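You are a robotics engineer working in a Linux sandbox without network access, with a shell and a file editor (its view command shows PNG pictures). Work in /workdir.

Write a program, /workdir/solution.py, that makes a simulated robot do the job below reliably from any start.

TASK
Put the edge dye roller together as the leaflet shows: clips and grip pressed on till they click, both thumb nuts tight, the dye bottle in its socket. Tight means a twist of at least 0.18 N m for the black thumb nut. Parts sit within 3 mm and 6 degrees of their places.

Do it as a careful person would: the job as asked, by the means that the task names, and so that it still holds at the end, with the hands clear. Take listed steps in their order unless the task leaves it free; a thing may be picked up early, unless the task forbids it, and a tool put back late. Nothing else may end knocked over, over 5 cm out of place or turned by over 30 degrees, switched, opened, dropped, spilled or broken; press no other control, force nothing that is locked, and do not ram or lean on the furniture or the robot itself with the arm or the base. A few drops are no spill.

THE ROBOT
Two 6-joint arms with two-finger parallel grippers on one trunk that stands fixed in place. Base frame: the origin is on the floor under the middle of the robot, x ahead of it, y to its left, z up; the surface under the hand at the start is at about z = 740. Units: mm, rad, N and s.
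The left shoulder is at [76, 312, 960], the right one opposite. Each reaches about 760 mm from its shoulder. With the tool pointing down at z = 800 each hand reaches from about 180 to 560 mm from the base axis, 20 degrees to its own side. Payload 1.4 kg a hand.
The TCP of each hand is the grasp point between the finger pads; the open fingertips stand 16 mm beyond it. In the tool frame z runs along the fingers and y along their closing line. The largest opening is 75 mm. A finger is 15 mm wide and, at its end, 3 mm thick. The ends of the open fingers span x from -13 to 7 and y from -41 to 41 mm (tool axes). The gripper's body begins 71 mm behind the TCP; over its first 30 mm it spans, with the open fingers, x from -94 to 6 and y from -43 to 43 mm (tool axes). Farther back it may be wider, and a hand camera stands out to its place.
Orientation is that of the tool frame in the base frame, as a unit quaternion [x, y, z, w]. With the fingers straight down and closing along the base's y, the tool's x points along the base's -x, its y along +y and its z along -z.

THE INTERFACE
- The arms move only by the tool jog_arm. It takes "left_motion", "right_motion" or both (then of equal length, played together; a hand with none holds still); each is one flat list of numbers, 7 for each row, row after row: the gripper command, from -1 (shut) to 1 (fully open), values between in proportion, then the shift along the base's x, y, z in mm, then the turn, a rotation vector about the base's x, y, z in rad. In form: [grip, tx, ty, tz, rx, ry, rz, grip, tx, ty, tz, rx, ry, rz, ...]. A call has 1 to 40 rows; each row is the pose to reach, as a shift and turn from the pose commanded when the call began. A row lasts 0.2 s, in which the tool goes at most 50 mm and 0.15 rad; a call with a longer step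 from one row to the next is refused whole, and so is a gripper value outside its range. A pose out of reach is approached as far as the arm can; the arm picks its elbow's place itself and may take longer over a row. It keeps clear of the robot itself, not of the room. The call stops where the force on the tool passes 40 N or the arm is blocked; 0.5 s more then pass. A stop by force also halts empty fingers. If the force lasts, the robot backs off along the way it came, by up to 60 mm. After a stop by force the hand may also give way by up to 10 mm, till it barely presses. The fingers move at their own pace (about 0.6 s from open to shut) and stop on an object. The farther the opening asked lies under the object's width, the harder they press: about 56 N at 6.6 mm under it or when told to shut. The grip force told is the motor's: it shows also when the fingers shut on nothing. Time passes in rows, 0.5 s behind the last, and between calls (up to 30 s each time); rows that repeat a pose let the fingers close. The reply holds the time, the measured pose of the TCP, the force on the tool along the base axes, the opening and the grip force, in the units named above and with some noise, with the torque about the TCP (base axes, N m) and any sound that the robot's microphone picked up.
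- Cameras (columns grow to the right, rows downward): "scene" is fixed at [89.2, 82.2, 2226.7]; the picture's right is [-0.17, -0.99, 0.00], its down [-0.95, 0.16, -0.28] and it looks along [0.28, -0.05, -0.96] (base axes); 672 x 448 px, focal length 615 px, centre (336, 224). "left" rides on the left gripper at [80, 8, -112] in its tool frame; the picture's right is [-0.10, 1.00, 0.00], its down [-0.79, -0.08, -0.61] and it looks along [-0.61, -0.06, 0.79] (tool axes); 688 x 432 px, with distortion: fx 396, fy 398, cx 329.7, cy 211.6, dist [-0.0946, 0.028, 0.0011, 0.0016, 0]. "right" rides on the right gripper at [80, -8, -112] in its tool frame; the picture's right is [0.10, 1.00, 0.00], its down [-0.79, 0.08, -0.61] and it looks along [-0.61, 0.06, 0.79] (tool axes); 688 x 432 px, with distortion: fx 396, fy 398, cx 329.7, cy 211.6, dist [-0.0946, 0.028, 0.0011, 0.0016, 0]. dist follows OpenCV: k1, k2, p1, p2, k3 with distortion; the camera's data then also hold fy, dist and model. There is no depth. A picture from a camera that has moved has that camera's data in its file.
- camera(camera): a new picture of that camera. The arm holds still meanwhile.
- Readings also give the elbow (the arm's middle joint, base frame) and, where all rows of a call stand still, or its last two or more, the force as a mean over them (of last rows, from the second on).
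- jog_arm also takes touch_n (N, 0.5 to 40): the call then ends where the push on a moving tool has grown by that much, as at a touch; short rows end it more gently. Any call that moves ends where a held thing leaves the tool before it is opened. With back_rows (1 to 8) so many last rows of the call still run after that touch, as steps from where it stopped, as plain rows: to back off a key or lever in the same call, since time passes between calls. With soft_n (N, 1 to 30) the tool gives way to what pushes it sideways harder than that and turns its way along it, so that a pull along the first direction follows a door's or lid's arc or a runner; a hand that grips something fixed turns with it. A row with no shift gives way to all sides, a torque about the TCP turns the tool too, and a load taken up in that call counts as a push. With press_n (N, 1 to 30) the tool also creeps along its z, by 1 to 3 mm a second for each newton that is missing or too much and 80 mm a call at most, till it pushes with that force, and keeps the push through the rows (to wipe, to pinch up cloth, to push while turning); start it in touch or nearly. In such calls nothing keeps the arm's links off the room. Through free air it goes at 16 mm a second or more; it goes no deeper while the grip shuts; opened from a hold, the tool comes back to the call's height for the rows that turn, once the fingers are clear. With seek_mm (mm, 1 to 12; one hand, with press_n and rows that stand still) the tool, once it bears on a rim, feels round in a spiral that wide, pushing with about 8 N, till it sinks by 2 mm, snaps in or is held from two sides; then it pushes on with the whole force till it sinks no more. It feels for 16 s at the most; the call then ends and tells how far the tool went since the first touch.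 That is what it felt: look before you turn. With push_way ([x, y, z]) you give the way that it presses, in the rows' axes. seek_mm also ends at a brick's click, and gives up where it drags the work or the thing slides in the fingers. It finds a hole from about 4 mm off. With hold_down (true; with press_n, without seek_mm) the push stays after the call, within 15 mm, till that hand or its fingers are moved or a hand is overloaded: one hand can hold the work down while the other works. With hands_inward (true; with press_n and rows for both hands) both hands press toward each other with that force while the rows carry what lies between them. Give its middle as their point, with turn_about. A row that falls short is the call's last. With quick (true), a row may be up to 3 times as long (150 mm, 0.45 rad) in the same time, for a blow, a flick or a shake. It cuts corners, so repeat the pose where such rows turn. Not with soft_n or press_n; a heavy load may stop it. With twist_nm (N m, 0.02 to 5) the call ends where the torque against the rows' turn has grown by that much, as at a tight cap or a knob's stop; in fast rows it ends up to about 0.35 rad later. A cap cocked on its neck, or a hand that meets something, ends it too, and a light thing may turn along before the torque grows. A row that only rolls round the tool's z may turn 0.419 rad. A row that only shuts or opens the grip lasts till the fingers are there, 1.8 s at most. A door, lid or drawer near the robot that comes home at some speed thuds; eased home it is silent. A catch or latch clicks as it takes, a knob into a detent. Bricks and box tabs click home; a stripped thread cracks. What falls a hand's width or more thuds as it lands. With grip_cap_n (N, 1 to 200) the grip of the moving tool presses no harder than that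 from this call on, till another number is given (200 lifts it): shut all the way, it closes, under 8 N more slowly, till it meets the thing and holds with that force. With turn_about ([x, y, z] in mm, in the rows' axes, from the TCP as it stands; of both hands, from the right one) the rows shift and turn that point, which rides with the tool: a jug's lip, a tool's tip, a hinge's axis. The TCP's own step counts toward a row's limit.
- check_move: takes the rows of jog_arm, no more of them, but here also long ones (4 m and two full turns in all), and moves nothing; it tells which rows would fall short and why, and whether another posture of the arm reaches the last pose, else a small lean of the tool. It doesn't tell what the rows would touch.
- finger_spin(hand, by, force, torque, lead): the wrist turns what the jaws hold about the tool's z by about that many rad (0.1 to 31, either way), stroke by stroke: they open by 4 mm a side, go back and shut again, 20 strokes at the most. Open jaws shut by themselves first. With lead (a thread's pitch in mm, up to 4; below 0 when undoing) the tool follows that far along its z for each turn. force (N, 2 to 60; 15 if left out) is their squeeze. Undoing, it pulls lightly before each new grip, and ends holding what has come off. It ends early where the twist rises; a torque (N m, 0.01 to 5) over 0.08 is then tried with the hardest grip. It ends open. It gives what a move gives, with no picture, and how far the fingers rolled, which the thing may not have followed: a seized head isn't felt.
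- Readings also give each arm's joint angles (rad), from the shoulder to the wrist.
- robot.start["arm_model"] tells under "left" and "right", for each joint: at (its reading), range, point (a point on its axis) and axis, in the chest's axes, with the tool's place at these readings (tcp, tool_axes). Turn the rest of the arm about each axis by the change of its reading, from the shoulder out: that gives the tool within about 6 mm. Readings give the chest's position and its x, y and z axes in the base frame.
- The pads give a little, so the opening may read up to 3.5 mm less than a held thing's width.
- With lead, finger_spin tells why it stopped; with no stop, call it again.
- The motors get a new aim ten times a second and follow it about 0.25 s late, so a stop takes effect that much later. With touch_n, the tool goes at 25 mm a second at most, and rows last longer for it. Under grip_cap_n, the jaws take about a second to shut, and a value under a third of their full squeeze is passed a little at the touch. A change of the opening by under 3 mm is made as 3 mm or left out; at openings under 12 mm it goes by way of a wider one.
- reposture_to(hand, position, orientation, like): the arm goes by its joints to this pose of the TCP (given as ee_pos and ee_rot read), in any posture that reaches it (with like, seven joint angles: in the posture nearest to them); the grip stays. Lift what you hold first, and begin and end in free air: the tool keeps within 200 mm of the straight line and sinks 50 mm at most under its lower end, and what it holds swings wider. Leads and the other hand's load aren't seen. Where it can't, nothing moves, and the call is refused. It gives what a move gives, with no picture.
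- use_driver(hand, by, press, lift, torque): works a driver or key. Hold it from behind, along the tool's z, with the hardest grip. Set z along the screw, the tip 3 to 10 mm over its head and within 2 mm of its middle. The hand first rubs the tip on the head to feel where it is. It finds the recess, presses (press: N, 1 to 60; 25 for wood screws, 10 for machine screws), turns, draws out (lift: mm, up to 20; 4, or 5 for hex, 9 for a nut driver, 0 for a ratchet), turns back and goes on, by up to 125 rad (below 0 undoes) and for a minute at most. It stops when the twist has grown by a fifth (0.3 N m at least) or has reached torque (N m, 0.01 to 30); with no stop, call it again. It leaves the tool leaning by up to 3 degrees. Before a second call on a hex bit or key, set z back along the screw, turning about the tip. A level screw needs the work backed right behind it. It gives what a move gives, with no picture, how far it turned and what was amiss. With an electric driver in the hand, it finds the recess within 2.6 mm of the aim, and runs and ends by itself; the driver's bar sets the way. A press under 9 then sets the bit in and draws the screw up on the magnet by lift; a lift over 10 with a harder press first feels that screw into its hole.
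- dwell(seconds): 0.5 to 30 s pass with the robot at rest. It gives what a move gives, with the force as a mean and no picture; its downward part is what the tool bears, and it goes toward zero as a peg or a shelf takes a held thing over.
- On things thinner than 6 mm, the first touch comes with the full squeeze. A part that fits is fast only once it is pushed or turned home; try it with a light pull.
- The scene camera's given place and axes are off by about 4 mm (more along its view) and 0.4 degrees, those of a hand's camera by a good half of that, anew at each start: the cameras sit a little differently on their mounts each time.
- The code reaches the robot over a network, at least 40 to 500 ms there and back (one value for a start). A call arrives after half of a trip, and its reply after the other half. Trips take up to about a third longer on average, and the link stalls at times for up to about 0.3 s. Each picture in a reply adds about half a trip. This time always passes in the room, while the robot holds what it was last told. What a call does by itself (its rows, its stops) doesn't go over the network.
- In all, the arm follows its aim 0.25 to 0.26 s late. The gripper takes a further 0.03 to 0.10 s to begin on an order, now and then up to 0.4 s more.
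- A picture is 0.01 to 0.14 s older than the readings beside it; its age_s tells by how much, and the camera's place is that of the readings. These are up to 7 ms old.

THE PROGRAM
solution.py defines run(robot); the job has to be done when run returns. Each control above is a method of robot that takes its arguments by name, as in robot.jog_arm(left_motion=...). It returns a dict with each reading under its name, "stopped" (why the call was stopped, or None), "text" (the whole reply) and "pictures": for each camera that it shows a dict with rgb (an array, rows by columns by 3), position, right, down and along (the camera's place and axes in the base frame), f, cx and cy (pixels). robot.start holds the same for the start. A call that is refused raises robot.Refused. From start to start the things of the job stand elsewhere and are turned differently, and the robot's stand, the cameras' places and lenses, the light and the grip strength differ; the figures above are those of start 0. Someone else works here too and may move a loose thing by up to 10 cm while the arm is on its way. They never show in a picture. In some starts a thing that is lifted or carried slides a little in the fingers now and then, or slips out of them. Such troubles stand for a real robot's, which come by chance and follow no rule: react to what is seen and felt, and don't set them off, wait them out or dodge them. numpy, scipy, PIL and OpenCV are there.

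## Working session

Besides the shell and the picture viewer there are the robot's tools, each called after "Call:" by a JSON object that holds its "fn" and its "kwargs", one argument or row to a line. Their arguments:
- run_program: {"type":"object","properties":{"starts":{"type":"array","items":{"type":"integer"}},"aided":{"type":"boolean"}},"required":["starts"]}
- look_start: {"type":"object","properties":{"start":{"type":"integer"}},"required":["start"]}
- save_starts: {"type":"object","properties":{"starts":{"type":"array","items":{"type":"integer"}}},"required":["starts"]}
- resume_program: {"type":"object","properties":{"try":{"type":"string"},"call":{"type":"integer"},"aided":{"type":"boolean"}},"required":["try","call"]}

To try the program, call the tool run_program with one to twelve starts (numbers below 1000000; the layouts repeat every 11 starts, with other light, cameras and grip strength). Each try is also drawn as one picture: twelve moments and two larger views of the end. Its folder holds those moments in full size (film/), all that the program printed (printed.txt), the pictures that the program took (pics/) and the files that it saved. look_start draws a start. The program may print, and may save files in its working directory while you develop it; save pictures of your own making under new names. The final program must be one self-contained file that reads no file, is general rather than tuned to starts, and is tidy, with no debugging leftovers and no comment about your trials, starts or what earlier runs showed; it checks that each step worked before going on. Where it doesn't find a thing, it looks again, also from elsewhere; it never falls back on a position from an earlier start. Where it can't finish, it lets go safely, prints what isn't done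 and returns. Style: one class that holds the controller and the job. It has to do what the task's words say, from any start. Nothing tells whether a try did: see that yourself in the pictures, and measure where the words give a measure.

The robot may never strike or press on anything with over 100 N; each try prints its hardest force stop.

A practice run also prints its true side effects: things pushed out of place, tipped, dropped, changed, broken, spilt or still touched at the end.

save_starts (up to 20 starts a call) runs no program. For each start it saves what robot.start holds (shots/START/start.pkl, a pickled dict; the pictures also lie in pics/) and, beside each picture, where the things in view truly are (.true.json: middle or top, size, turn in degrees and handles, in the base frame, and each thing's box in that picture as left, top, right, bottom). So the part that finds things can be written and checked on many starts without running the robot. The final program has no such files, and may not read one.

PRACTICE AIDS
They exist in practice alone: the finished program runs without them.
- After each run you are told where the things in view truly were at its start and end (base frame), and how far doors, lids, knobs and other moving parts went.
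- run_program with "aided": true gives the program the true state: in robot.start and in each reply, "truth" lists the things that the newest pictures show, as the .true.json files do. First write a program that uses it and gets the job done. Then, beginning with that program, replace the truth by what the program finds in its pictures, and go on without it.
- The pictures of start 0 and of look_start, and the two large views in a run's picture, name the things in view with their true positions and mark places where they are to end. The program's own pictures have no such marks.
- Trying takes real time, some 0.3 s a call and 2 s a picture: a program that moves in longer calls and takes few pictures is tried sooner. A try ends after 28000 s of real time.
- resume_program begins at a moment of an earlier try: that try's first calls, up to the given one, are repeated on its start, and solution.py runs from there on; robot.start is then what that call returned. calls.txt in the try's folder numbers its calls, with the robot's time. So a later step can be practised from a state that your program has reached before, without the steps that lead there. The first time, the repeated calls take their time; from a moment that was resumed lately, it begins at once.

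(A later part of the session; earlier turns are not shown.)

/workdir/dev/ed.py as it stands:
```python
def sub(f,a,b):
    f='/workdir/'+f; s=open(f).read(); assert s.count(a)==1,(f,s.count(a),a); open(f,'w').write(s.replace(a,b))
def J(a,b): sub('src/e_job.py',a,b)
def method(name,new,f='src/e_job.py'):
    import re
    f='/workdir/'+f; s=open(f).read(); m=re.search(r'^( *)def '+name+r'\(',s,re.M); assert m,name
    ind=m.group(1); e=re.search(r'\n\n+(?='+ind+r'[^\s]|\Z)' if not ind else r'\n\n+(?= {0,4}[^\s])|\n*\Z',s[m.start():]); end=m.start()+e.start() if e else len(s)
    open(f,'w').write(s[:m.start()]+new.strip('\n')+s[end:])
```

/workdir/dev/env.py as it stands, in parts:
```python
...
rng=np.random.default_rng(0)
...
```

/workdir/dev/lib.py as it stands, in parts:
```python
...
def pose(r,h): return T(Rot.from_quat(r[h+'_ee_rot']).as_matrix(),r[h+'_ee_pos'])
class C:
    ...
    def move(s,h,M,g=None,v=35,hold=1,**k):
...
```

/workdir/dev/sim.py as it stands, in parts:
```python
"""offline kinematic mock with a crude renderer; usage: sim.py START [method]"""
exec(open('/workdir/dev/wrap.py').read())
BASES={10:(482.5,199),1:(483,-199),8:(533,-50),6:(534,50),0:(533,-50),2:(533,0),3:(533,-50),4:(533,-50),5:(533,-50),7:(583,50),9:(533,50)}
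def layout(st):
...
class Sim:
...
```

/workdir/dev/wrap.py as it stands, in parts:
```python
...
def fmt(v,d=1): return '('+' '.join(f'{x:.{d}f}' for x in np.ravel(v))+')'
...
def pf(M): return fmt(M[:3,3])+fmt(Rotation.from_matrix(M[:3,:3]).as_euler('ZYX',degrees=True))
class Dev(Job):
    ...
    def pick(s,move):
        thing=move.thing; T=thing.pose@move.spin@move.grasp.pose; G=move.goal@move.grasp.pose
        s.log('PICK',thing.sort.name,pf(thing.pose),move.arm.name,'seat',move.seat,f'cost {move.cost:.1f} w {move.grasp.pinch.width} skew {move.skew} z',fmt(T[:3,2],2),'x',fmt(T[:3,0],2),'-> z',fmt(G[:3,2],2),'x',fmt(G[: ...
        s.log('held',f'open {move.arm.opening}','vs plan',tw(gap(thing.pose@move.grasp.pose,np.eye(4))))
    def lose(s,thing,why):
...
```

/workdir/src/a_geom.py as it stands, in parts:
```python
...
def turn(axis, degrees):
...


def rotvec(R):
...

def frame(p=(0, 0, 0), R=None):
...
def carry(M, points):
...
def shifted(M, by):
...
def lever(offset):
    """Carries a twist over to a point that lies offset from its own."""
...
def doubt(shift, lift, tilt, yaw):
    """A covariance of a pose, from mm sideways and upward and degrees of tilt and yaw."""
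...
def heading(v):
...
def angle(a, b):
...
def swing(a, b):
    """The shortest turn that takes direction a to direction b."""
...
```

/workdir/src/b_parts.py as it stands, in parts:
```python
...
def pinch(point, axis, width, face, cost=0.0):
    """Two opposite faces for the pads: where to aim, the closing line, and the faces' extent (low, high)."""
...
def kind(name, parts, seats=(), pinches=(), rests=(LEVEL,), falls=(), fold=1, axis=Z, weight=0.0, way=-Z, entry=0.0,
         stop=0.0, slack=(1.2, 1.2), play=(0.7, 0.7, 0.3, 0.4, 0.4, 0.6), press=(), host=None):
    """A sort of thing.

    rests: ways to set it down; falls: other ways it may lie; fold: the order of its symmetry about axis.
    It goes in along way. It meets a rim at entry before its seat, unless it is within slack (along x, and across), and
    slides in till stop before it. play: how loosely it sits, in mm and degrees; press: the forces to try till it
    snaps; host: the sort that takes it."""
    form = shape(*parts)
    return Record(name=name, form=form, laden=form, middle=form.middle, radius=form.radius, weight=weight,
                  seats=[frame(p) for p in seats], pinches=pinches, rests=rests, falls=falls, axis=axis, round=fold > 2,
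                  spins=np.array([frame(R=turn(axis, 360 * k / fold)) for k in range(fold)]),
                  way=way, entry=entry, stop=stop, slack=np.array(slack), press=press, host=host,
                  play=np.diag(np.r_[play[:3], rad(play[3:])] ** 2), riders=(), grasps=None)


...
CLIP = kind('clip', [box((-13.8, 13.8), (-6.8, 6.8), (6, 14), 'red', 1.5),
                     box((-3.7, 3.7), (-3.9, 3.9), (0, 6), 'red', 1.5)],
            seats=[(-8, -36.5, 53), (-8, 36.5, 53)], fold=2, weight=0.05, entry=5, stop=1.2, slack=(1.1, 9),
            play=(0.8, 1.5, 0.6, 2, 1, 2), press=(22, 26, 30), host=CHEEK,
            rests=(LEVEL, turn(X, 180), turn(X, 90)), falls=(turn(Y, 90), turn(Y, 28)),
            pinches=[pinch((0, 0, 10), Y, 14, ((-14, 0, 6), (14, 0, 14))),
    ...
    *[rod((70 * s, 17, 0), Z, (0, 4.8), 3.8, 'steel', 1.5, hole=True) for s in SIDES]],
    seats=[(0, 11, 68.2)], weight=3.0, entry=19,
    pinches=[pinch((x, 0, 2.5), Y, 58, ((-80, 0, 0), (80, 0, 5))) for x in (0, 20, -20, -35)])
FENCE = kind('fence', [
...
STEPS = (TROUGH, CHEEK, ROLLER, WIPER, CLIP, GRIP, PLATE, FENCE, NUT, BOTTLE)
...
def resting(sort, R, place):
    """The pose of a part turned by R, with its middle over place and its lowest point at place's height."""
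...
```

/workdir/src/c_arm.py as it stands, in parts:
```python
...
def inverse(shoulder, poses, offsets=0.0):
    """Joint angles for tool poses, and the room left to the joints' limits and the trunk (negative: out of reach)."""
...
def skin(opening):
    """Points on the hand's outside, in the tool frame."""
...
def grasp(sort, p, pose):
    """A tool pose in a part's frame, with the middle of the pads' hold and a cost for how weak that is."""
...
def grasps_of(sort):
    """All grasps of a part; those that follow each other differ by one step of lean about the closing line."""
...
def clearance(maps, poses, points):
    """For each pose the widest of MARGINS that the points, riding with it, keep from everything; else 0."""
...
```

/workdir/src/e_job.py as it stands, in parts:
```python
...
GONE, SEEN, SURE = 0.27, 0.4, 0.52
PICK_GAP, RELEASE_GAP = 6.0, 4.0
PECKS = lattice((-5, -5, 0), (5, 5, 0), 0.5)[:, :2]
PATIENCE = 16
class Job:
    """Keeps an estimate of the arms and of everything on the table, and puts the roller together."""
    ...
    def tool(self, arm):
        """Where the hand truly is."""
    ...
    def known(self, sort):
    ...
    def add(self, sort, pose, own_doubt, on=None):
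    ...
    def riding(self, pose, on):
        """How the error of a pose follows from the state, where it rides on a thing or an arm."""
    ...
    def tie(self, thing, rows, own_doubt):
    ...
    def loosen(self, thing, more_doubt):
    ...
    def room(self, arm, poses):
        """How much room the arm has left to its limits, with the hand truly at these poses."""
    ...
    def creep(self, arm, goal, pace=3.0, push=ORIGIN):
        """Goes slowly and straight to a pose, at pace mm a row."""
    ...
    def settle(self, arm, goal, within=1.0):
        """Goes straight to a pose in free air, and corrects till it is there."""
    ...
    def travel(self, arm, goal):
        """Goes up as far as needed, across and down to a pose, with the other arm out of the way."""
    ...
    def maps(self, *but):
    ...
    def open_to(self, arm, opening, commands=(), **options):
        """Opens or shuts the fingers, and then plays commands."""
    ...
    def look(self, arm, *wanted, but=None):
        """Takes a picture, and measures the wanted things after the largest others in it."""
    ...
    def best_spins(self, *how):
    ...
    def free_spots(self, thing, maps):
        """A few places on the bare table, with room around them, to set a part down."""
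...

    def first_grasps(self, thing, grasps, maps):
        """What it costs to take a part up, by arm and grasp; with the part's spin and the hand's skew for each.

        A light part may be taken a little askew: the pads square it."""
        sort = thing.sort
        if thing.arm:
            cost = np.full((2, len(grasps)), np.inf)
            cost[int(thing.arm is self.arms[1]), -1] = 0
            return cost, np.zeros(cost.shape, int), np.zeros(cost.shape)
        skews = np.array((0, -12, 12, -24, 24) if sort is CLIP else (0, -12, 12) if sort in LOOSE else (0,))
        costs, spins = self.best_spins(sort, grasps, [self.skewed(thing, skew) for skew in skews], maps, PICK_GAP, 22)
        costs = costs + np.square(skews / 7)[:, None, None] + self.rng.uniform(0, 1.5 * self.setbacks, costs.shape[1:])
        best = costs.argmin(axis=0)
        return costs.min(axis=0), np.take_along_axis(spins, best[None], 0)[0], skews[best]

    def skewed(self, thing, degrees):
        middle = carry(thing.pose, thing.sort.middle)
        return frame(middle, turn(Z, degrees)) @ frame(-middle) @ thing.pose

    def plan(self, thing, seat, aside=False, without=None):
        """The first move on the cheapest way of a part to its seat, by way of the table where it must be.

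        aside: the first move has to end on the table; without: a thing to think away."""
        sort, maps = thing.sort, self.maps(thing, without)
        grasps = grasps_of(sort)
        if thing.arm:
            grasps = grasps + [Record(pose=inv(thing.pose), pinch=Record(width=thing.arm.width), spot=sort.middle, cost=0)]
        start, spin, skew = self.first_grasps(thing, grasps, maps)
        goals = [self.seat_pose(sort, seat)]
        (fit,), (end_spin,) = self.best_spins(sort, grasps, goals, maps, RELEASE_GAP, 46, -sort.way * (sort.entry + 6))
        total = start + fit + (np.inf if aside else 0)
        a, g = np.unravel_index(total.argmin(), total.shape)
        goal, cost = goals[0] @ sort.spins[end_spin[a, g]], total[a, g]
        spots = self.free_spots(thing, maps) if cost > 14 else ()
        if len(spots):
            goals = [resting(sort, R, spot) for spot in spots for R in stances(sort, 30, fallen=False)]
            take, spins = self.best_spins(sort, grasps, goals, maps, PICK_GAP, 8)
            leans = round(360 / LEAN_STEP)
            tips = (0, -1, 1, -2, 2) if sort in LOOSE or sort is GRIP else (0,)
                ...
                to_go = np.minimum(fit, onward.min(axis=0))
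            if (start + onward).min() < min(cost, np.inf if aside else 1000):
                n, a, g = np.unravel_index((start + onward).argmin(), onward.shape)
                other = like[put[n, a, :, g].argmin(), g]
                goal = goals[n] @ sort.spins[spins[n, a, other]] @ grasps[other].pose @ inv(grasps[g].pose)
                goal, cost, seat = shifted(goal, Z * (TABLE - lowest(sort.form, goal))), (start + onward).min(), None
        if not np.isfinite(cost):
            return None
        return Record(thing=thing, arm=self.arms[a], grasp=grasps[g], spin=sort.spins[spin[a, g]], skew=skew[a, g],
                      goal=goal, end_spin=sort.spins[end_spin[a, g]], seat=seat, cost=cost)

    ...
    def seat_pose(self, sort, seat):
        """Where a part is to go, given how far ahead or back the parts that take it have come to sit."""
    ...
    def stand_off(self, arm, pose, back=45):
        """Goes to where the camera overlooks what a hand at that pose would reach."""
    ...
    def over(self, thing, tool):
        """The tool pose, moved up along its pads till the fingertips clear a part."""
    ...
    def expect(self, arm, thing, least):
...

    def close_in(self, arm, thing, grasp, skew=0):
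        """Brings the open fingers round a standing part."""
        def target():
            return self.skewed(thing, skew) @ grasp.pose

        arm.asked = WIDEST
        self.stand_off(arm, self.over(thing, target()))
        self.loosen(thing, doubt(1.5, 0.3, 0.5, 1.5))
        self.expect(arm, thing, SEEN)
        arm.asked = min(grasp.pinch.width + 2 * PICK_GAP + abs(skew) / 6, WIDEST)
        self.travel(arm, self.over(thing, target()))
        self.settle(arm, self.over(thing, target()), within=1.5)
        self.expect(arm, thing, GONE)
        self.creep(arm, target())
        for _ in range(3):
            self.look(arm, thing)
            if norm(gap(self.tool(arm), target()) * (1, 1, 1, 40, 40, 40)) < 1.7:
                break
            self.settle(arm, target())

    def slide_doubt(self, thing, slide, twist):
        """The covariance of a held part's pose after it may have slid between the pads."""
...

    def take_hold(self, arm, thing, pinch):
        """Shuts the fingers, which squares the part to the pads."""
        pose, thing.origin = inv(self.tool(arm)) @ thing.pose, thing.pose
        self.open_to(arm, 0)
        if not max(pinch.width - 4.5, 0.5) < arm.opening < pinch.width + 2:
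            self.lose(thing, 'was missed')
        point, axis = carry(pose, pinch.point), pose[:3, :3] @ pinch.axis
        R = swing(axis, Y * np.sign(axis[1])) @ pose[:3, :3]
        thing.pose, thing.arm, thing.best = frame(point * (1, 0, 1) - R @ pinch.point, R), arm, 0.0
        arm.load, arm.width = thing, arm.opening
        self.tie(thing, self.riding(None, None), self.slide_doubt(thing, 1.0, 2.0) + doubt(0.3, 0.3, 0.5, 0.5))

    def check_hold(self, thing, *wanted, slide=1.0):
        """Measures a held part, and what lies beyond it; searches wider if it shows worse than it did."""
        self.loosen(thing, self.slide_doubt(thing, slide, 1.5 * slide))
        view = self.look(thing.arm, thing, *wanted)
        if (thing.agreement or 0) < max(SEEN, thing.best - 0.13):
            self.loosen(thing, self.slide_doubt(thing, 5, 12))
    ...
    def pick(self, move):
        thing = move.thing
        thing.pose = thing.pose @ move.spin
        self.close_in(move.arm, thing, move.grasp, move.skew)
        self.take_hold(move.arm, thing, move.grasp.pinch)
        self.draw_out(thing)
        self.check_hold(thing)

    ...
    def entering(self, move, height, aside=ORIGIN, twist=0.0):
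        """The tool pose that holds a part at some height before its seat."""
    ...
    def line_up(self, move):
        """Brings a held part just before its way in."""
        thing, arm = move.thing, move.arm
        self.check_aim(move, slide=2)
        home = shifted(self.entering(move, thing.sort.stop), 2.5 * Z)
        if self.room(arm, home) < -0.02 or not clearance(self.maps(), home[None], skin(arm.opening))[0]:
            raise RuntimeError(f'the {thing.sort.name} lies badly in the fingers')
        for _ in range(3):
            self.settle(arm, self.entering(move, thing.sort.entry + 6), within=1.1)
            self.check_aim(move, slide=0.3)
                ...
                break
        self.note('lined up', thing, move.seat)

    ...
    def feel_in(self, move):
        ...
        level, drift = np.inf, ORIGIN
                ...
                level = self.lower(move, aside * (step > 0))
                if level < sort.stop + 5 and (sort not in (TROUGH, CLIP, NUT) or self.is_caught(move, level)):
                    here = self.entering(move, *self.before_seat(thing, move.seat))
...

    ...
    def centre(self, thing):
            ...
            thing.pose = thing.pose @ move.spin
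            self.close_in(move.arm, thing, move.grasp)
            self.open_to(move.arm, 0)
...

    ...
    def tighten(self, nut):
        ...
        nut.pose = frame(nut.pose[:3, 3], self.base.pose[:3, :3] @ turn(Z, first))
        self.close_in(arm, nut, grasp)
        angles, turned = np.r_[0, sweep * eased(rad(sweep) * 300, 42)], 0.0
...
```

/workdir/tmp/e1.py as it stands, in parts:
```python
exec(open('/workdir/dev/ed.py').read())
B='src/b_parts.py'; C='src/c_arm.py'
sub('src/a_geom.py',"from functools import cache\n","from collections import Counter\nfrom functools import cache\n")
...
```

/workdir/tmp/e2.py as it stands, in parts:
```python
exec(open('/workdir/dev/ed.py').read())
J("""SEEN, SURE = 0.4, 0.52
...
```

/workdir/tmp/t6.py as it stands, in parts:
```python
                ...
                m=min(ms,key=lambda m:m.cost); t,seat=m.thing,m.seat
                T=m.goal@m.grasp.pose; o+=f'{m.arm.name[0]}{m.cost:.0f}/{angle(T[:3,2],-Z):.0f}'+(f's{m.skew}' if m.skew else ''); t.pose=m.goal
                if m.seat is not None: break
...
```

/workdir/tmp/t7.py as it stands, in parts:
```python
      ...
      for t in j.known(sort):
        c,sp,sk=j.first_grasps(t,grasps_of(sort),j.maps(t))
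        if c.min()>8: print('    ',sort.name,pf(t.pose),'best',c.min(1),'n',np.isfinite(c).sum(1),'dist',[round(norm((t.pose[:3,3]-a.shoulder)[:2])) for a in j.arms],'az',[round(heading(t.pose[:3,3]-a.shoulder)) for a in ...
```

```bash
cd /workdir; cat > tmp/e4.py <<'EOF'
exec(open('/workdir/dev/ed.py').read())
method('first_grasps','''
    def first_grasps(self, thing, grasps, maps):
        """What it costs to take a part up, by arm and grasp; with the part's spin and the hand's skew for each.

        A small part that can hardly be reached is pinched askew, to bring it nearer."""
        sort = thing.sort
        if thing.arm:
            cost = np.full((2, len(grasps)), np.inf)
            cost[int(thing.arm is self.arms[1]), -1] = 0
            return cost, np.zeros(cost.shape, int), np.zeros(cost.shape, int)
        tables = [self.best_spins(sort, grasps, [thing.pose], maps, PICK_GAP, 22)]
        for skew in SKEWS[1:] if sort.radius < 60 and tables[0][0].min() > 9 else ():
            extra = 3 + np.square(np.degrees(norm(rotvec(skew))) / 9)
            askew = [Record(pose=g.pose @ skew, pinch=g.pinch, spot=g.spot,
                            cost=g.cost + extra if g.pinch.cost < 1 else np.inf) for g in grasps]
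            tables.append(self.best_spins(sort, askew, [thing.pose], maps, PICK_GAP + 1, 32))
        costs, spins = (np.concatenate(both) for both in zip(*tables))
        costs = costs + self.rng.uniform(0, 1.5 * self.setbacks, costs.shape)
        best = costs.argmin(axis=0)
        return costs.min(axis=0), np.take_along_axis(spins, best[None], 0)[0], best
''')
J('''    def skewed(self, thing, degrees):
        middle = carry(thing.pose, thing.sort.middle)
        return frame(middle, turn(Z, degrees)) @ frame(-middle) @ thing.pose

''','')
J("PECKS = lattice","""SKEWS = [frame(12 * Z, rot(rad((a, 0, b)))) @ frame(-12 * Z)
         for a, b in sorted(product((0, -11, 11, -22, 22), repeat=2), key=norm)]
PECKS = lattice""")
J("total = start + fit + (np.inf if aside else 0)","total = np.where((skew > 0) | aside, np.inf, start + fit)")
J("spin=sort.spins[spin[a, g]], skew=skew[a, g],\n                      goal=goal,","spin=sort.spins[spin[a, g]],\n                      skew=SKEWS[skew[a, g]], goal=goal,")
method('close_in','''
    def close_in(self, arm, thing, grasp, width):
        """Brings the open fingers to a pose, given in a standing part's frame, round a width of it."""
        arm.asked = WIDEST
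        self.stand_off(arm, self.over(thing, thing.pose @ grasp))
        self.loosen(thing, doubt(1.5, 0.3, 0.5, 1.5))
        self.expect(arm, thing, SEEN)
        arm.asked = min(width + 2 * PICK_GAP, WIDEST)
        self.travel(arm, self.over(thing, thing.pose @ grasp))
        self.settle(arm, self.over(thing, thing.pose @ grasp), within=1.5)
        self.expect(arm, thing, GONE)
        self.creep(arm, thing.pose @ grasp)
        for _ in range(3):
            self.look(arm, thing)
            if norm(gap(self.tool(arm), thing.pose @ grasp) * (1, 1, 1, 40, 40, 40)) < 1.7:
                break
            self.settle(arm, thing.pose @ grasp)
''')
method('take_hold','''
    def take_hold(self, arm, thing, pinch):
        """Shuts the fingers, which squares the part to the pads as far as the opening shows it."""
        pose, thing.origin = inv(self.tool(arm)) @ thing.pose, thing.pose
        point, axis = carry(pose, pinch.point), pose[:3, :3] @ pinch.axis
        squaring = rotvec(swing(axis, Y * np.sign(axis[1])))
        self.open_to(arm, 0)
        if not max(pinch.width - 4.5, 0.5) < arm.opening < pinch.width + 2 + 16 * norm(squaring):
            self.lose(thing, 'was missed')
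        unsure = squaring * (0.5 if arm.opening > pinch.width + 0.3 else 0.1)
        R = rot(squaring - unsure) @ pose[:3, :3]
        thing.pose, thing.arm, thing.best = frame(point * (1, 0, 1) - R @ pinch.point, R), arm, 0.0
        arm.load, arm.width = thing, arm.opening
        unsure = lever(-R @ pinch.point) @ np.r_[ORIGIN, unsure]
        self.tie(thing, self.riding(None, None), self.slide_doubt(thing, 1 + norm(unsure[3:]) * 8, 2.0)
                 + doubt(0.3, 0.3, 0.5, 0.5) + np.outer(unsure, unsure))
''')
J("self.close_in(move.arm, thing, move.grasp, move.skew)","self.close_in(move.arm, thing, move.grasp.pose @ move.skew, move.grasp.pinch.width + 6 * norm(rotvec(move.skew)))")
J("self.close_in(move.arm, thing, move.grasp)","self.close_in(move.arm, thing, move.grasp.pose, move.grasp.pinch.width)")
J("self.close_in(arm, nut, grasp)","self.close_in(arm, nut, grasp.pose, grasp.pinch.width)")
sub('dev/wrap.py',"skew {move.skew}","skew {fmt(np.degrees(rotvec(move.skew)),0)}")
sub('dev/wrap.py',"T=thing.pose@move.spin@move.grasp.pose;","T=thing.pose@move.spin@move.grasp.pose@move.skew;")
sub('tmp/t6.py',"(f's{m.skew}' if m.skew else '')","(f's{fmt(np.degrees(rotvec(m.skew)),0)}' if m.skew is not SKEWS[0] else '')")
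EOF
python3 tmp/e4.py; cat > tmp/t8.py <<'EOF'
exec(open('/workdir/dev/sim.py').read().split("if __name__")[0])
for st in (3,7,10):
    j=Job(Sim(st))
    for s,M in layout(st): j.add(s,M,doubt(1,1,1,1))
    for sort in STEPS[:6]:
        for k,t in enumerate(j.known(sort)): t.pose=j.seat_pose(sort,k); t.seat=k
    t=j.known(PLATE)[0]; G=grasps_of(PLATE); maps=j.maps(t)
    a=j.first_grasps(t,G,maps)[0]
    for up in (0,2,3):
        f=j.best_spins(PLATE,G,[shifted(j.seat_pose(PLATE,0),up*Z)],maps,RELEASE_GAP,46,Z*25)[0][0]
        tot=(a+f).ravel()
        for i in np.argsort(tot)[:3]:
            g=G[i%len(G)]; T=j.seat_pose(PLATE,0)@g.pose
            print(st,up,'arm',i//len(G),'x',g.pinch.point[0],'depth',round(16-(inv(g.pose)@np.r_[g.pinch.point,1])[2],1),'lean',round(angle(T[:3,2],-Z)),'own',round(g.cost,1),'spot',g.spot,'pick',a.ravel()[i].round(1),'fit',f.ravel()[i].round(1),'lowest finger',round(carry(T,skin(58))[:2*len(FINGER_SKIN),2].min()-740,1),'room',j.room(j.arms[i//len(G)],T).round(2))
EOF
(timeout 550 python3 tmp/t6.py 0 1 2 3 4 5 8 > tmp/o1.txt 2>&1 &) ; timeout 300 python3 tmp/t8.py; sleep 100; cat tmp/o1.txt
```

```text
3 0 arm 1 x 20.0 depth 1.0 lean 53 own 0.9 spot [15.39  0.    3.05] pick 5.2 fit 5.5 lowest finger 64.9 room 0.99
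3 0 arm 1 x 20.0 depth 1.0 lean 45 own 0.9 spot [16.38  0.    3.23] pick 5.4 fit 5.8 lowest finger 65.4 room 1.02
3 0 arm 1 x 20.0 depth 3.0 lean 53 own 0.6 spot [16.66  0.    3.01] pick 5.5 fit 5.8 lowest finger 63.7 room 1.0
3 2 arm 1 x 0.0 depth 1.0 lean 23 own 0.9 spot [-1.78  0.    3.51] pick 1.2 fit 2.8 lowest finger 67.3 room 0.48
3 2 arm 1 x 0.0 depth 1.0 lean 30 own 1.0 spot [-2.74  0.    3.33] pick 1.5 fit 6.5 lowest finger 66.6 room 0.89
3 2 arm 1 x 20.0 depth 1.0 lean 53 own 0.9 spot [15.39  0.    3.05] pick 5.2 fit 5.5 lowest finger 64.9 room 0.99
3 3 arm 1 x 0.0 depth 1.0 lean 23 own 0.9 spot [-1.78  0.    3.51] pick 1.2 fit 2.8 lowest finger 67.3 room 0.48
3 3 arm 1 x 0.0 depth 1.0 lean 30 own 1.0 spot [-2.74  0.    3.33] pick 1.5 fit 3.1 lowest finger 66.6 room 0.89
3 3 arm 1 x 0.0 depth 3.0 lean 23 own 0.8 spot [-0.75  0.    3.01] pick 1.0 fit 6.0 lowest finger 65.4 room 0.48
7 0 arm 1 x 20.0 depth 1.0 lean 53 own 0.9 spot [15.39  0.    3.05] pick 5.1 fit 5.6 lowest finger 64.9 room 0.38
7 0 arm 1 x 20.0 depth 3.0 lean 53 own 0.6 spot [16.66  0.    3.01] pick 5.5 fit 5.9 lowest finger 63.7 room 0.37
7 0 arm 1 x 20.0 depth 5.5 lean 53 own 0.5 spot [18.15  0.    2.86] pick 6.5 fit 6.5 lowest finger 62.2 room 0.35
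7 2 arm 1 x 20.0 depth 1.0 lean 53 own 0.9 spot [15.39  0.    3.05] pick 5.1 fit 5.6 lowest finger 64.9 room 0.38
7 2 arm 1 x 20.0 depth 3.0 lean 53 own 0.6 spot [16.66  0.    3.01] pick 5.5 fit 5.9 lowest finger 63.7 room 0.37
7 2 arm 1 x 20.0 depth 5.5 lean 53 own 0.5 spot [18.15  0.    2.86] pick 6.5 fit 6.5 lowest finger 62.2 room 0.35
7 3 arm 1 x 0.0 depth 1.0 lean 45 own 1.0 spot [-4.08  0.    3.1 ] pick 1.9 fit 8.3 lowest finger 65.4 room 0.24
7 3 arm 1 x 20.0 depth 1.0 lean 53 own 0.9 spot [15.39  0.    3.05] pick 5.1 fit 5.6 lowest finger 64.9 room 0.38
7 3 arm 1 x 20.0 depth 3.0 lean 53 own 0.6 spot [16.66  0.    3.01] pick 5.5 fit 5.9 lowest finger 63.7 room 0.37
10 0 arm 0 x 20.0 depth 1.0 lean 53 own 0.9 spot [15.39  0.    3.05] pick 5.1 fit 5.5 lowest finger 64.9 room 0.49
10 0 arm 0 x 20.0 depth 3.0 lean 53 own 0.6 spot [16.66  0.    3.01] pick 5.5 fit 5.9 lowest finger 63.7 room 0.49
10 0 arm 0 x 20.0 depth 5.5 lean 53 own 0.5 spot [18.15  0.    2.86] pick 6.5 fit 6.5 lowest finger 62.2 room 0.5
10 2 arm 0 x 20.0 depth 1.0 lean 53 own 0.9 spot [15.39  0.    3.05] pick 5.1 fit 5.5 lowest finger 64.9 room 0.49
10 2 arm 0 x 20.0 depth 3.0 lean 53 own 0.6 spot [16.66  0.    3.01] pick 5.5 fit 5.9 lowest finger 63.7 room 0.49
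10 2 arm 0 x 20.0 depth 5.5 lean 53 own 0.5 spot [18.15  0.    2.86] pick 6.5 fit 6.5 lowest finger 62.2 room 0.5
10 3 arm 0 x 0.0 depth 1.0 lean 45 own 1.0 spot [-4.08  0.    3.1 ] pick 1.9 fit 6.9 lowest finger 65.4 room 0.54
10 3 arm 0 x 20.0 depth 1.0 lean 53 own 0.9 spot [15.39  0.    3.05] pick 5.1 fit 5.5 lowest finger 64.9 room 0.49
10 3 arm 0 x 20.0 depth 3.0 lean 53 own 0.6 spot [16.66  0.    3.01] pick 5.5 fit 5.9 lowest finger 63.7 room 0.49
L0 tro:l3/38 che:l2/30 che:l3/45 rol:r1/23 wip:l7/45 cli:l17/30>r3/0 cli:NONE gri:r2/8[cen 1 0] pla:r11/53 fen:r2/30 nut:r1/8[r195/8] nut:r3/45[r90/45] bot:l1/30 11
L1 tro:r6/45 che:l3/53 che:l12/15>r2/15 rol:r1/0 wip:l21/30>r5/15 cli:r3/0 cli:l30/38s(22 0 11)>r2/0 gri:r1/0[cen 1 0] pla:r4/0 fen:r1/15 nut:r1/0[r195/0] nut:r2/38[r150/30] bot:r3/45 7
L2 aside clip 14 tro:l2/30 che:l2/23 che:l2/38 rol:r1/30 wip:l7/38 cli:l6/15 cli:r30/45s(-11 0 0)>l5/38 gri:r3/45[cen 1 0] pla:r11/53 fen:r2/30 nut:l1/8[l195/8] nut:l2/38[l90/45] bot:l14/8>l2/60 8
L3 tro:l3/38 che:l2/30 che:l3/45 rol:r1/23 wip:l7/45 cli:l6/38 cli:l22/38>r7/23 gri:r2/15[cen 1 0] pla:r11/53 fen:r2/30 nut:r2/30[r195/8] nut:r3/45[r90/45] bot:l2/53 5
L4 tro:l20/38>l3/38 che:l2/30 che:l3/45 rol:r1/23 wip:l7/45 cli:l6/38 cli:l39/0>l26/45>l7/30 gri:r2/15[cen 1 0] pla:r11/53 fen:r2/23 nut:r1/8[r195/8] nut:r2/38[r90/45] bot:l1/30 7
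L5 tro:l3/38 che:l2/30 che:l3/45 rol:r1/23 wip:l7/45 cli:l6/38 cli:NONE gri:r2/15[cen 1 0] pla:r11/53 fen:r2/30 nut:r1/8[r195/8] nut:l3/45[r90/45] bot:l3/53 5
L8 tro:l6/30 che:l2/30 che:l3/45 rol:r1/23 wip:l7/45 cli:r3/0 cli:l7/30 gri:r2/15[cen 1 0] pla:r11/53 fen:r2/23 nut:r23/45>l3/68[r90/53] nut:r31/30s(-22 0 -22)>r1/8[r195/8] bot:l1/38 15
```

```bash
cd /workdir; cat > tmp/e5.py <<'EOF'
exec(open('/workdir/dev/ed.py').read())
B='src/b_parts.py'
sub(B,"stop=0.0, slack=(1.2, 1.2),","stop=0.0, drop=0.0, slack=(1.2, 1.2),")
sub(B,"""    slides in till stop before it. play: how loosely it sits, in mm and degrees; press: the forces to try till it
    snaps; host: the sort that takes it.""","""    slides in till stop before it, the last drop of that by itself. play: how loosely it sits, in mm and degrees;
    press: the forces to try till it snaps; host: the sort that takes it.""")
sub(B,"stop=stop, slack","stop=stop, drop=drop, slack")
sub(B,"weight=3.0, entry=19,","weight=3.0, entry=19, drop=4,")
sub(B,"pinches=[pinch((x, 0, 2.5), Y, 58, ((-80, 0, 0), (80, 0, 5))) for x in (0, 20, -20, -35)])","pinches=[pinch((x, 0, 1), Y, 58, ((-80, 0, 0), (80, 0, 5))) for x in (0, 12)])")
J("goals = [self.seat_pose(sort, seat)]","goals = [shifted(self.seat_pose(sort, seat), sort.drop * Z)]")
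J("home = shifted(self.entering(move, thing.sort.stop), 2.5 * Z)","home = shifted(self.entering(move, thing.sort.stop + thing.sort.drop), 2.5 * Z)")
J("if level < sort.stop + 5 and (","if level < sort.stop + sort.drop + 5 and (")
EOF
python3 tmp/e5.py; cat > tmp/t9.py <<'EOF'
exec(open('/workdir/dev/sim.py').read().split("if __name__")[0])
for st in (0,5):
    j=Job(Sim(st))
    for s,M in layout(st): j.add(s,M,doubt(1,1,1,1))
    t=max(j.known(CLIP),key=lambda t:t.pose[0,3]); G=grasps_of(CLIP)
    for n in (0,1,2,3,4):
        for sort in STEPS[:n]:
            for k,u in enumerate(j.known(sort)): u.pose=j.seat_pose(sort,k); u.seat=k
        c,sp,sk=j.first_grasps(t,G,j.maps(t)); a,g=np.unravel_index(c.argmin(),c.shape); T=t.pose@CLIP.spins[sp[a,g]]@G[g].pose@SKEWS[sk[a,g]]
        print(st,n,pf(t.pose),c.min(1),np.isfinite(c).sum(1),'z',T[:3,2],'y',T[:3,1],'w',G[g].pinch.width,fmt(np.degrees(rotvec(SKEWS[sk[a,g]]))),[j.plan(t,q) is not None for q in (0,1)], j.plan(t,0,aside=True) is not None)
EOF
timeout 400 python3 tmp/t9.py;  timeout 100 python3 tmp/t8.py | grep '^[0-9]* 3'
```

```text
0 0 (653.0 175.0 740.0)(73.0 0.0 0.0) [6.49  inf] [4 0] z [ 0.48 -0.15 -0.87] y [0.29 0.96 0.  ] w 28 (0.0 0.0 0.0) [True, True] True
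0 1 (653.0 175.0 740.0)(73.0 0.0 0.0) [6.49  inf] [4 0] z [ 0.48 -0.15 -0.87] y [0.29 0.96 0.  ] w 28 (0.0 0.0 0.0) [True, True] True
0 2 (653.0 175.0 740.0)(73.0 0.0 0.0) [1.94  inf] [16  0] z [ 0.48 -0.15 -0.87] y [0.29 0.96 0.  ] w 28 (0.0 0.0 0.0) [True, True] True
0 3 (653.0 175.0 740.0)(73.0 0.0 0.0) [1.94  inf] [16  0] z [ 0.48 -0.15 -0.87] y [0.29 0.96 0.  ] w 28 (0.0 0.0 0.0) [True, True] True
0 4 (653.0 175.0 740.0)(73.0 0.0 0.0) [1.94  inf] [16  0] z [ 0.48 -0.15 -0.87] y [0.29 0.96 0.  ] w 28 (0.0 0.0 0.0) [True, True] True
5 0 (669.0 -50.0 740.0)(-117.0 0.0 0.0) [inf inf] [0 0] z [ 0.  0. -1.] y [-0.89  0.45  0.  ] w 14 (0.0 0.0 0.0) [False, False] False
5 1 (669.0 -50.0 740.0)(-117.0 0.0 0.0) [inf inf] [0 0] z [ 0.  0. -1.] y [-0.89  0.45  0.  ] w 14 (0.0 0.0 0.0) [False, False] False
5 2 (669.0 -50.0 740.0)(-117.0 0.0 0.0) [inf inf] [0 0] z [ 0.  0. -1.] y [-0.89  0.45  0.  ] w 14 (0.0 0.0 0.0) [False, False] False
5 3 (669.0 -50.0 740.0)(-117.0 0.0 0.0) [inf inf] [0 0] z [ 0.  0. -1.] y [-0.89  0.45  0.  ] w 14 (0.0 0.0 0.0) [False, False] False
5 4 (669.0 -50.0 740.0)(-117.0 0.0 0.0) [inf inf] [0 0] z [ 0.  0. -1.] y [-0.89  0.45  0.  ] w 14 (0.0 0.0 0.0) [False, False] False
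3 3 arm 1 x 12.0 depth 1.0 lean 45 own 0.7 spot [8.22 0.   2.93] pick 2.3 fit 3.9 lowest finger 63.9 room 1.01
3 3 arm 1 x 12.0 depth 3.0 lean 53 own 0.4 spot [7.98 0.   2.82] pick 2.7 fit 3.8 lowest finger 62.2 room 0.99
3 3 arm 1 x 12.0 depth 3.0 lean 45 own 0.5 spot [9.38 0.   2.81] pick 2.9 fit 4.0 lowest finger 62.5 room 1.01
7 3 arm 1 x 12.0 depth 3.0 lean 53 own 0.4 spot [7.98 0.   2.82] pick 2.6 fit 3.8 lowest finger 62.2 room 0.45
7 3 arm 1 x 12.0 depth 8.5 lean 53 own 0.3 spot [10.36  0.    2.68] pick 4.3 fit 4.3 lowest finger 58.9 room 0.41
7 3 arm 1 x 12.0 depth 1.0 lean 53 own 0.6 spot [6.76 0.   2.91] pick 2.5 fit 7.1 lowest finger 63.4 room 0.47
10 3 arm 0 x 12.0 depth 3.0 lean 53 own 0.4 spot [7.98 0.   2.82] pick 2.6 fit 3.8 lowest finger 62.2 room 0.46
10 3 arm 0 x 12.0 depth 1.0 lean 45 own 0.7 spot [8.22 0.   2.93] pick 3.3 fit 3.9 lowest finger 63.9 room 0.59
10 3 arm 0 x 12.0 depth 3.0 lean 45 own 0.5 spot [9.38 0.   2.81] pick 4.1 fit 4.1 lowest finger 62.5 room 0.59
```

```bash
cd /workdir; cat > tmp/t9.py <<'EOF'
exec(open('/workdir/dev/sim.py').read().split("if __name__")[0])
st=5
j=Job(Sim(st))
for s,M in layout(st): j.add(s,M,doubt(1,1,1,1))
t=max(j.known(CLIP),key=lambda t:t.pose[0,3]); maps=j.maps(t)
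R=Rotation.random(300000,random_state=1).as_matrix(); R=R[(R[:,2,2]<-.3)&(abs(R[:,2,1])<.75)]
for zt in (7,10):
  P=np.tile(np.eye(4),(len(R),1,1)); P[:,:3,:3]=R; P[:,:3,3]=np.r_[t.pose[:2,3],740+zt]-R@(0.5,0,15)
  for a in j.arms:
    room=j.room(a,P); k=np.flatnonzero(room>0.01); fr=clearance(maps,P[k],skin(0)[2*len(FINGER_SKIN):]); k=k[fr>0]; fr=fr[fr>0]
    tilt=np.degrees(np.arcsin(abs(R[k,2,1]))); print(zt,a.name,(room>.01).sum(),len(k))
    for i in np.argsort(tilt)[:6]: print('   tilt',tilt[i].round(),'room',room[k[i]].round(2),'free',fr[i],'z',R[k[i]][:,2],'x',R[k[i]][:,0],'yaw y',round(heading(R[k[i]][:,1])),'q',inverse(a.shoulder,P[k[i]])[0])
    print('   hist',np.histogram(tilt,np.arange(0,50,5))[0])
st=0
j=Job(Sim(st))
for s,M in layout(st): j.add(s,M,doubt(1,1,1,1))
for sort in STEPS[:4]:
    for k,u in enumerate(j.known(sort)): u.pose=j.seat_pose(sort,k); u.seat=k
t=min(j.known(CLIP),key=lambda t:t.pose[0,3]); G=grasps_of(CLIP)
c,sp,sk=j.first_grasps(t,G,j.maps(t)); print(pf(t.pose),c.min(1),np.isfinite(c).sum(1),[j.plan(t,q) is not None for q in (0,1)],j.free_spots(t,j.maps(t)))
for a in (0,1): print([(G[g].pinch.width,round(angle(G[g].pose[:3,2],Z)),round(c[a,g])) for g in np.flatnonzero(np.isfinite(c[a]))][:60])
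for name,R in (('up',LEVEL),('down',turn(X,180)),('side',turn(X,90))):
    sp=j.free_spots(t,j.maps(t)); tk=j.best_spins(CLIP,G,[resting(CLIP,turn(Z,y)@R,s) for s in sp for y in range(0,360,30)],j.maps(t),PICK_GAP,8)[0].min((0,1))
    print(name,sorted({(G[g].pinch.width,round(angle(G[g].pose[:3,2],Z))) for g in np.flatnonzero(tk<12)}))
EOF
timeout 400 python3 tmp/t9.py
```

```text
7 left 3913 2
   tilt 46.0 room 0.03 free 1.0 z [ 0.59 -0.48 -0.65] x [-0.76 -0.6  -0.25] yaw y 113 q [-0.41  1.52  0.49  0.29 -0.21  1.06]
   tilt 48.0 room 0.02 free 1.0 z [ 0.56 -0.49 -0.67] x [-0.7  -0.71 -0.06] yaw y 131 q [-0.4   1.53  0.47  0.32 -0.24  1.27]
   hist [0 0 0 0 0 0 0 0 0]
7 right 8662 844
   tilt 1.0 room 0.05 free 2.0 z [ 0.39  0.61 -0.69] x [-0.35 -0.59 -0.73] yaw y 148 q [0.29 1.43 0.52 0.51 0.49 0.56]
   tilt 3.0 room 0.14 free 2.0 z [ 0.52  0.44 -0.73] x [-0.6  -0.42 -0.68] yaw y 127 q [0.34 1.35 0.66 0.41 0.25 0.21]
   tilt 3.0 room 0.06 free 4.0 z [ 0.39  0.62 -0.68] x [-0.29 -0.62 -0.73] yaw y 151 q [0.29 1.42 0.55 0.5  0.51 0.62]
   tilt 4.0 room 0.04 free 1.0 z [ 0.48  0.47 -0.74] x [-0.59 -0.45 -0.67] yaw y 130 q [0.33 1.42 0.51 0.52 0.3  0.25]
   tilt 4.0 room 0.26 free 1.0 z [ 0.54  0.47 -0.7 ] x [-0.59 -0.39 -0.71] yaw y 127 q [0.33 1.31 0.78 0.3  0.27 0.18]
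   tilt 5.0 room 0.14 free 2.0 z [ 0.47  0.55 -0.69] x [-0.54 -0.45 -0.71] yaw y 135 q [0.3  1.37 0.65 0.4  0.39 0.3 ]
   hist [  6   8  16  23  44 112 151 198 162]
10 left 3935 10
   tilt 42.0 room 0.11 free 1.0 z [ 0.35 -0.68 -0.65] x [ 0.65  0.67 -0.36] yaw y -23 q [-0.46  1.43  0.62  0.34 -0.47 -1.53]
   tilt 43.0 room 0.02 free 2.0 z [ 0.59 -0.5  -0.63] x [-0.8  -0.48 -0.36] yaw y 100 q [-0.42  1.51  0.48  0.28 -0.22  0.9 ]
   tilt 43.0 room 0.01 free 1.0 z [ 0.21 -0.82 -0.53] x [ 0.71  0.5  -0.5 ] yaw y -21 q [-0.39  1.54  0.45  0.37 -0.74 -1.55]
   tilt 43.0 room 0.09 free 1.0 z [ 0.61 -0.49 -0.62] x [-0.78 -0.51 -0.37] yaw y 101 q [-0.42  1.46  0.6   0.2  -0.19  0.92]
   tilt 44.0 room 0.07 free 1.0 z [ 0.6  -0.48 -0.64] x [-0.78 -0.53 -0.34] yaw y 104 q [-0.42  1.48  0.56  0.24 -0.19  0.96]
   tilt 45.0 room 0.04 free 1.0 z [ 0.21 -0.83 -0.52] x [ 0.73  0.49 -0.48] yaw y -23 q [-0.39  1.52  0.52  0.32 -0.75 -1.58]
   hist [0 0 0 0 0 0 0 0 5]
10 right 8671 1040
   tilt 0.0 room 0.22 free 2.0 z [ 0.53  0.45 -0.72] x [-0.54 -0.47 -0.7 ] yaw y 131 q [0.34 1.31 0.74 0.35 0.25 0.28]
   tilt 1.0 room 0.28 free 2.0 z [ 0.53  0.48 -0.7 ] x [-0.53 -0.45 -0.72] yaw y 131 q [0.33 1.29 0.81 0.29 0.29 0.27]
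   tilt 1.0 room 0.07 free 2.0 z [ 0.45  0.54 -0.71] x [-0.47 -0.53 -0.7 ] yaw y 139 q [0.31 1.4  0.55 0.5  0.39 0.41]
   tilt 1.0 room 0.07 free 2.0 z [ 0.49  0.46 -0.74] x [-0.52 -0.53 -0.67] yaw y 135 q [0.34 1.39 0.56 0.5  0.27 0.35]
   tilt 1.0 room 0.05 free 2.0 z [ 0.39  0.61 -0.69] x [-0.35 -0.59 -0.73] yaw y 148 q [0.29 1.42 0.52 0.52 0.49 0.56]
   tilt 2.0 room 0.24 free 2.0 z [ 0.52  0.48 -0.7 ] x [-0.55 -0.44 -0.71] yaw y 131 q [0.33 1.31 0.76 0.33 0.29 0.26]
   hist [ 14   9  32  42  70 130 186 224 193]
(428.0 35.0 754.0)(-117.0 0.0 -180.0) [2.22 2.45] [12 16] [False, False] [array([365.,   0., 740.]), array([ 365.  , -133.71,  740.  ]), array([305.  , 118.86, 740.  ]), array([ 365.  , -341.71,  740.  ])]
[(14, 15, 6), (14, 8, 2), (14, 0, 2), (14, 8, 2), (14, 15, 6), (14, 15, 6), (14, 8, 2), (14, 0, 2), (14, 8, 2), (14, 15, 6), (14, 0, 6), (14, 0, 6)]
[(14, 8, 2), (14, 15, 6), (14, 15, 6), (14, 8, 2), (28, 15, 6), (28, 8, 3), (28, 0, 3), (28, 8, 3), (28, 15, 8), (28, 15, 8), (28, 8, 3), (28, 0, 3), (28, 8, 3), (28, 15, 6), (28, 0, 6), (28, 0, 6)]
up [(14, 135), (14, 142), (14, 150), (14, 157), (14, 165), (14, 172), (14, 180), (28, 135), (28, 142), (28, 150), (28, 157), (28, 165), (28, 172), (28, 180)]
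down [(14, 0), (14, 8), (14, 15), (28, 0), (28, 8), (28, 15)]
side [(28, 45), (28, 53), (28, 60), (28, 68), (28, 75), (28, 83), (28, 90), (28, 97), (28, 105), (28, 112), (28, 120), (28, 127), (28, 135)]
```

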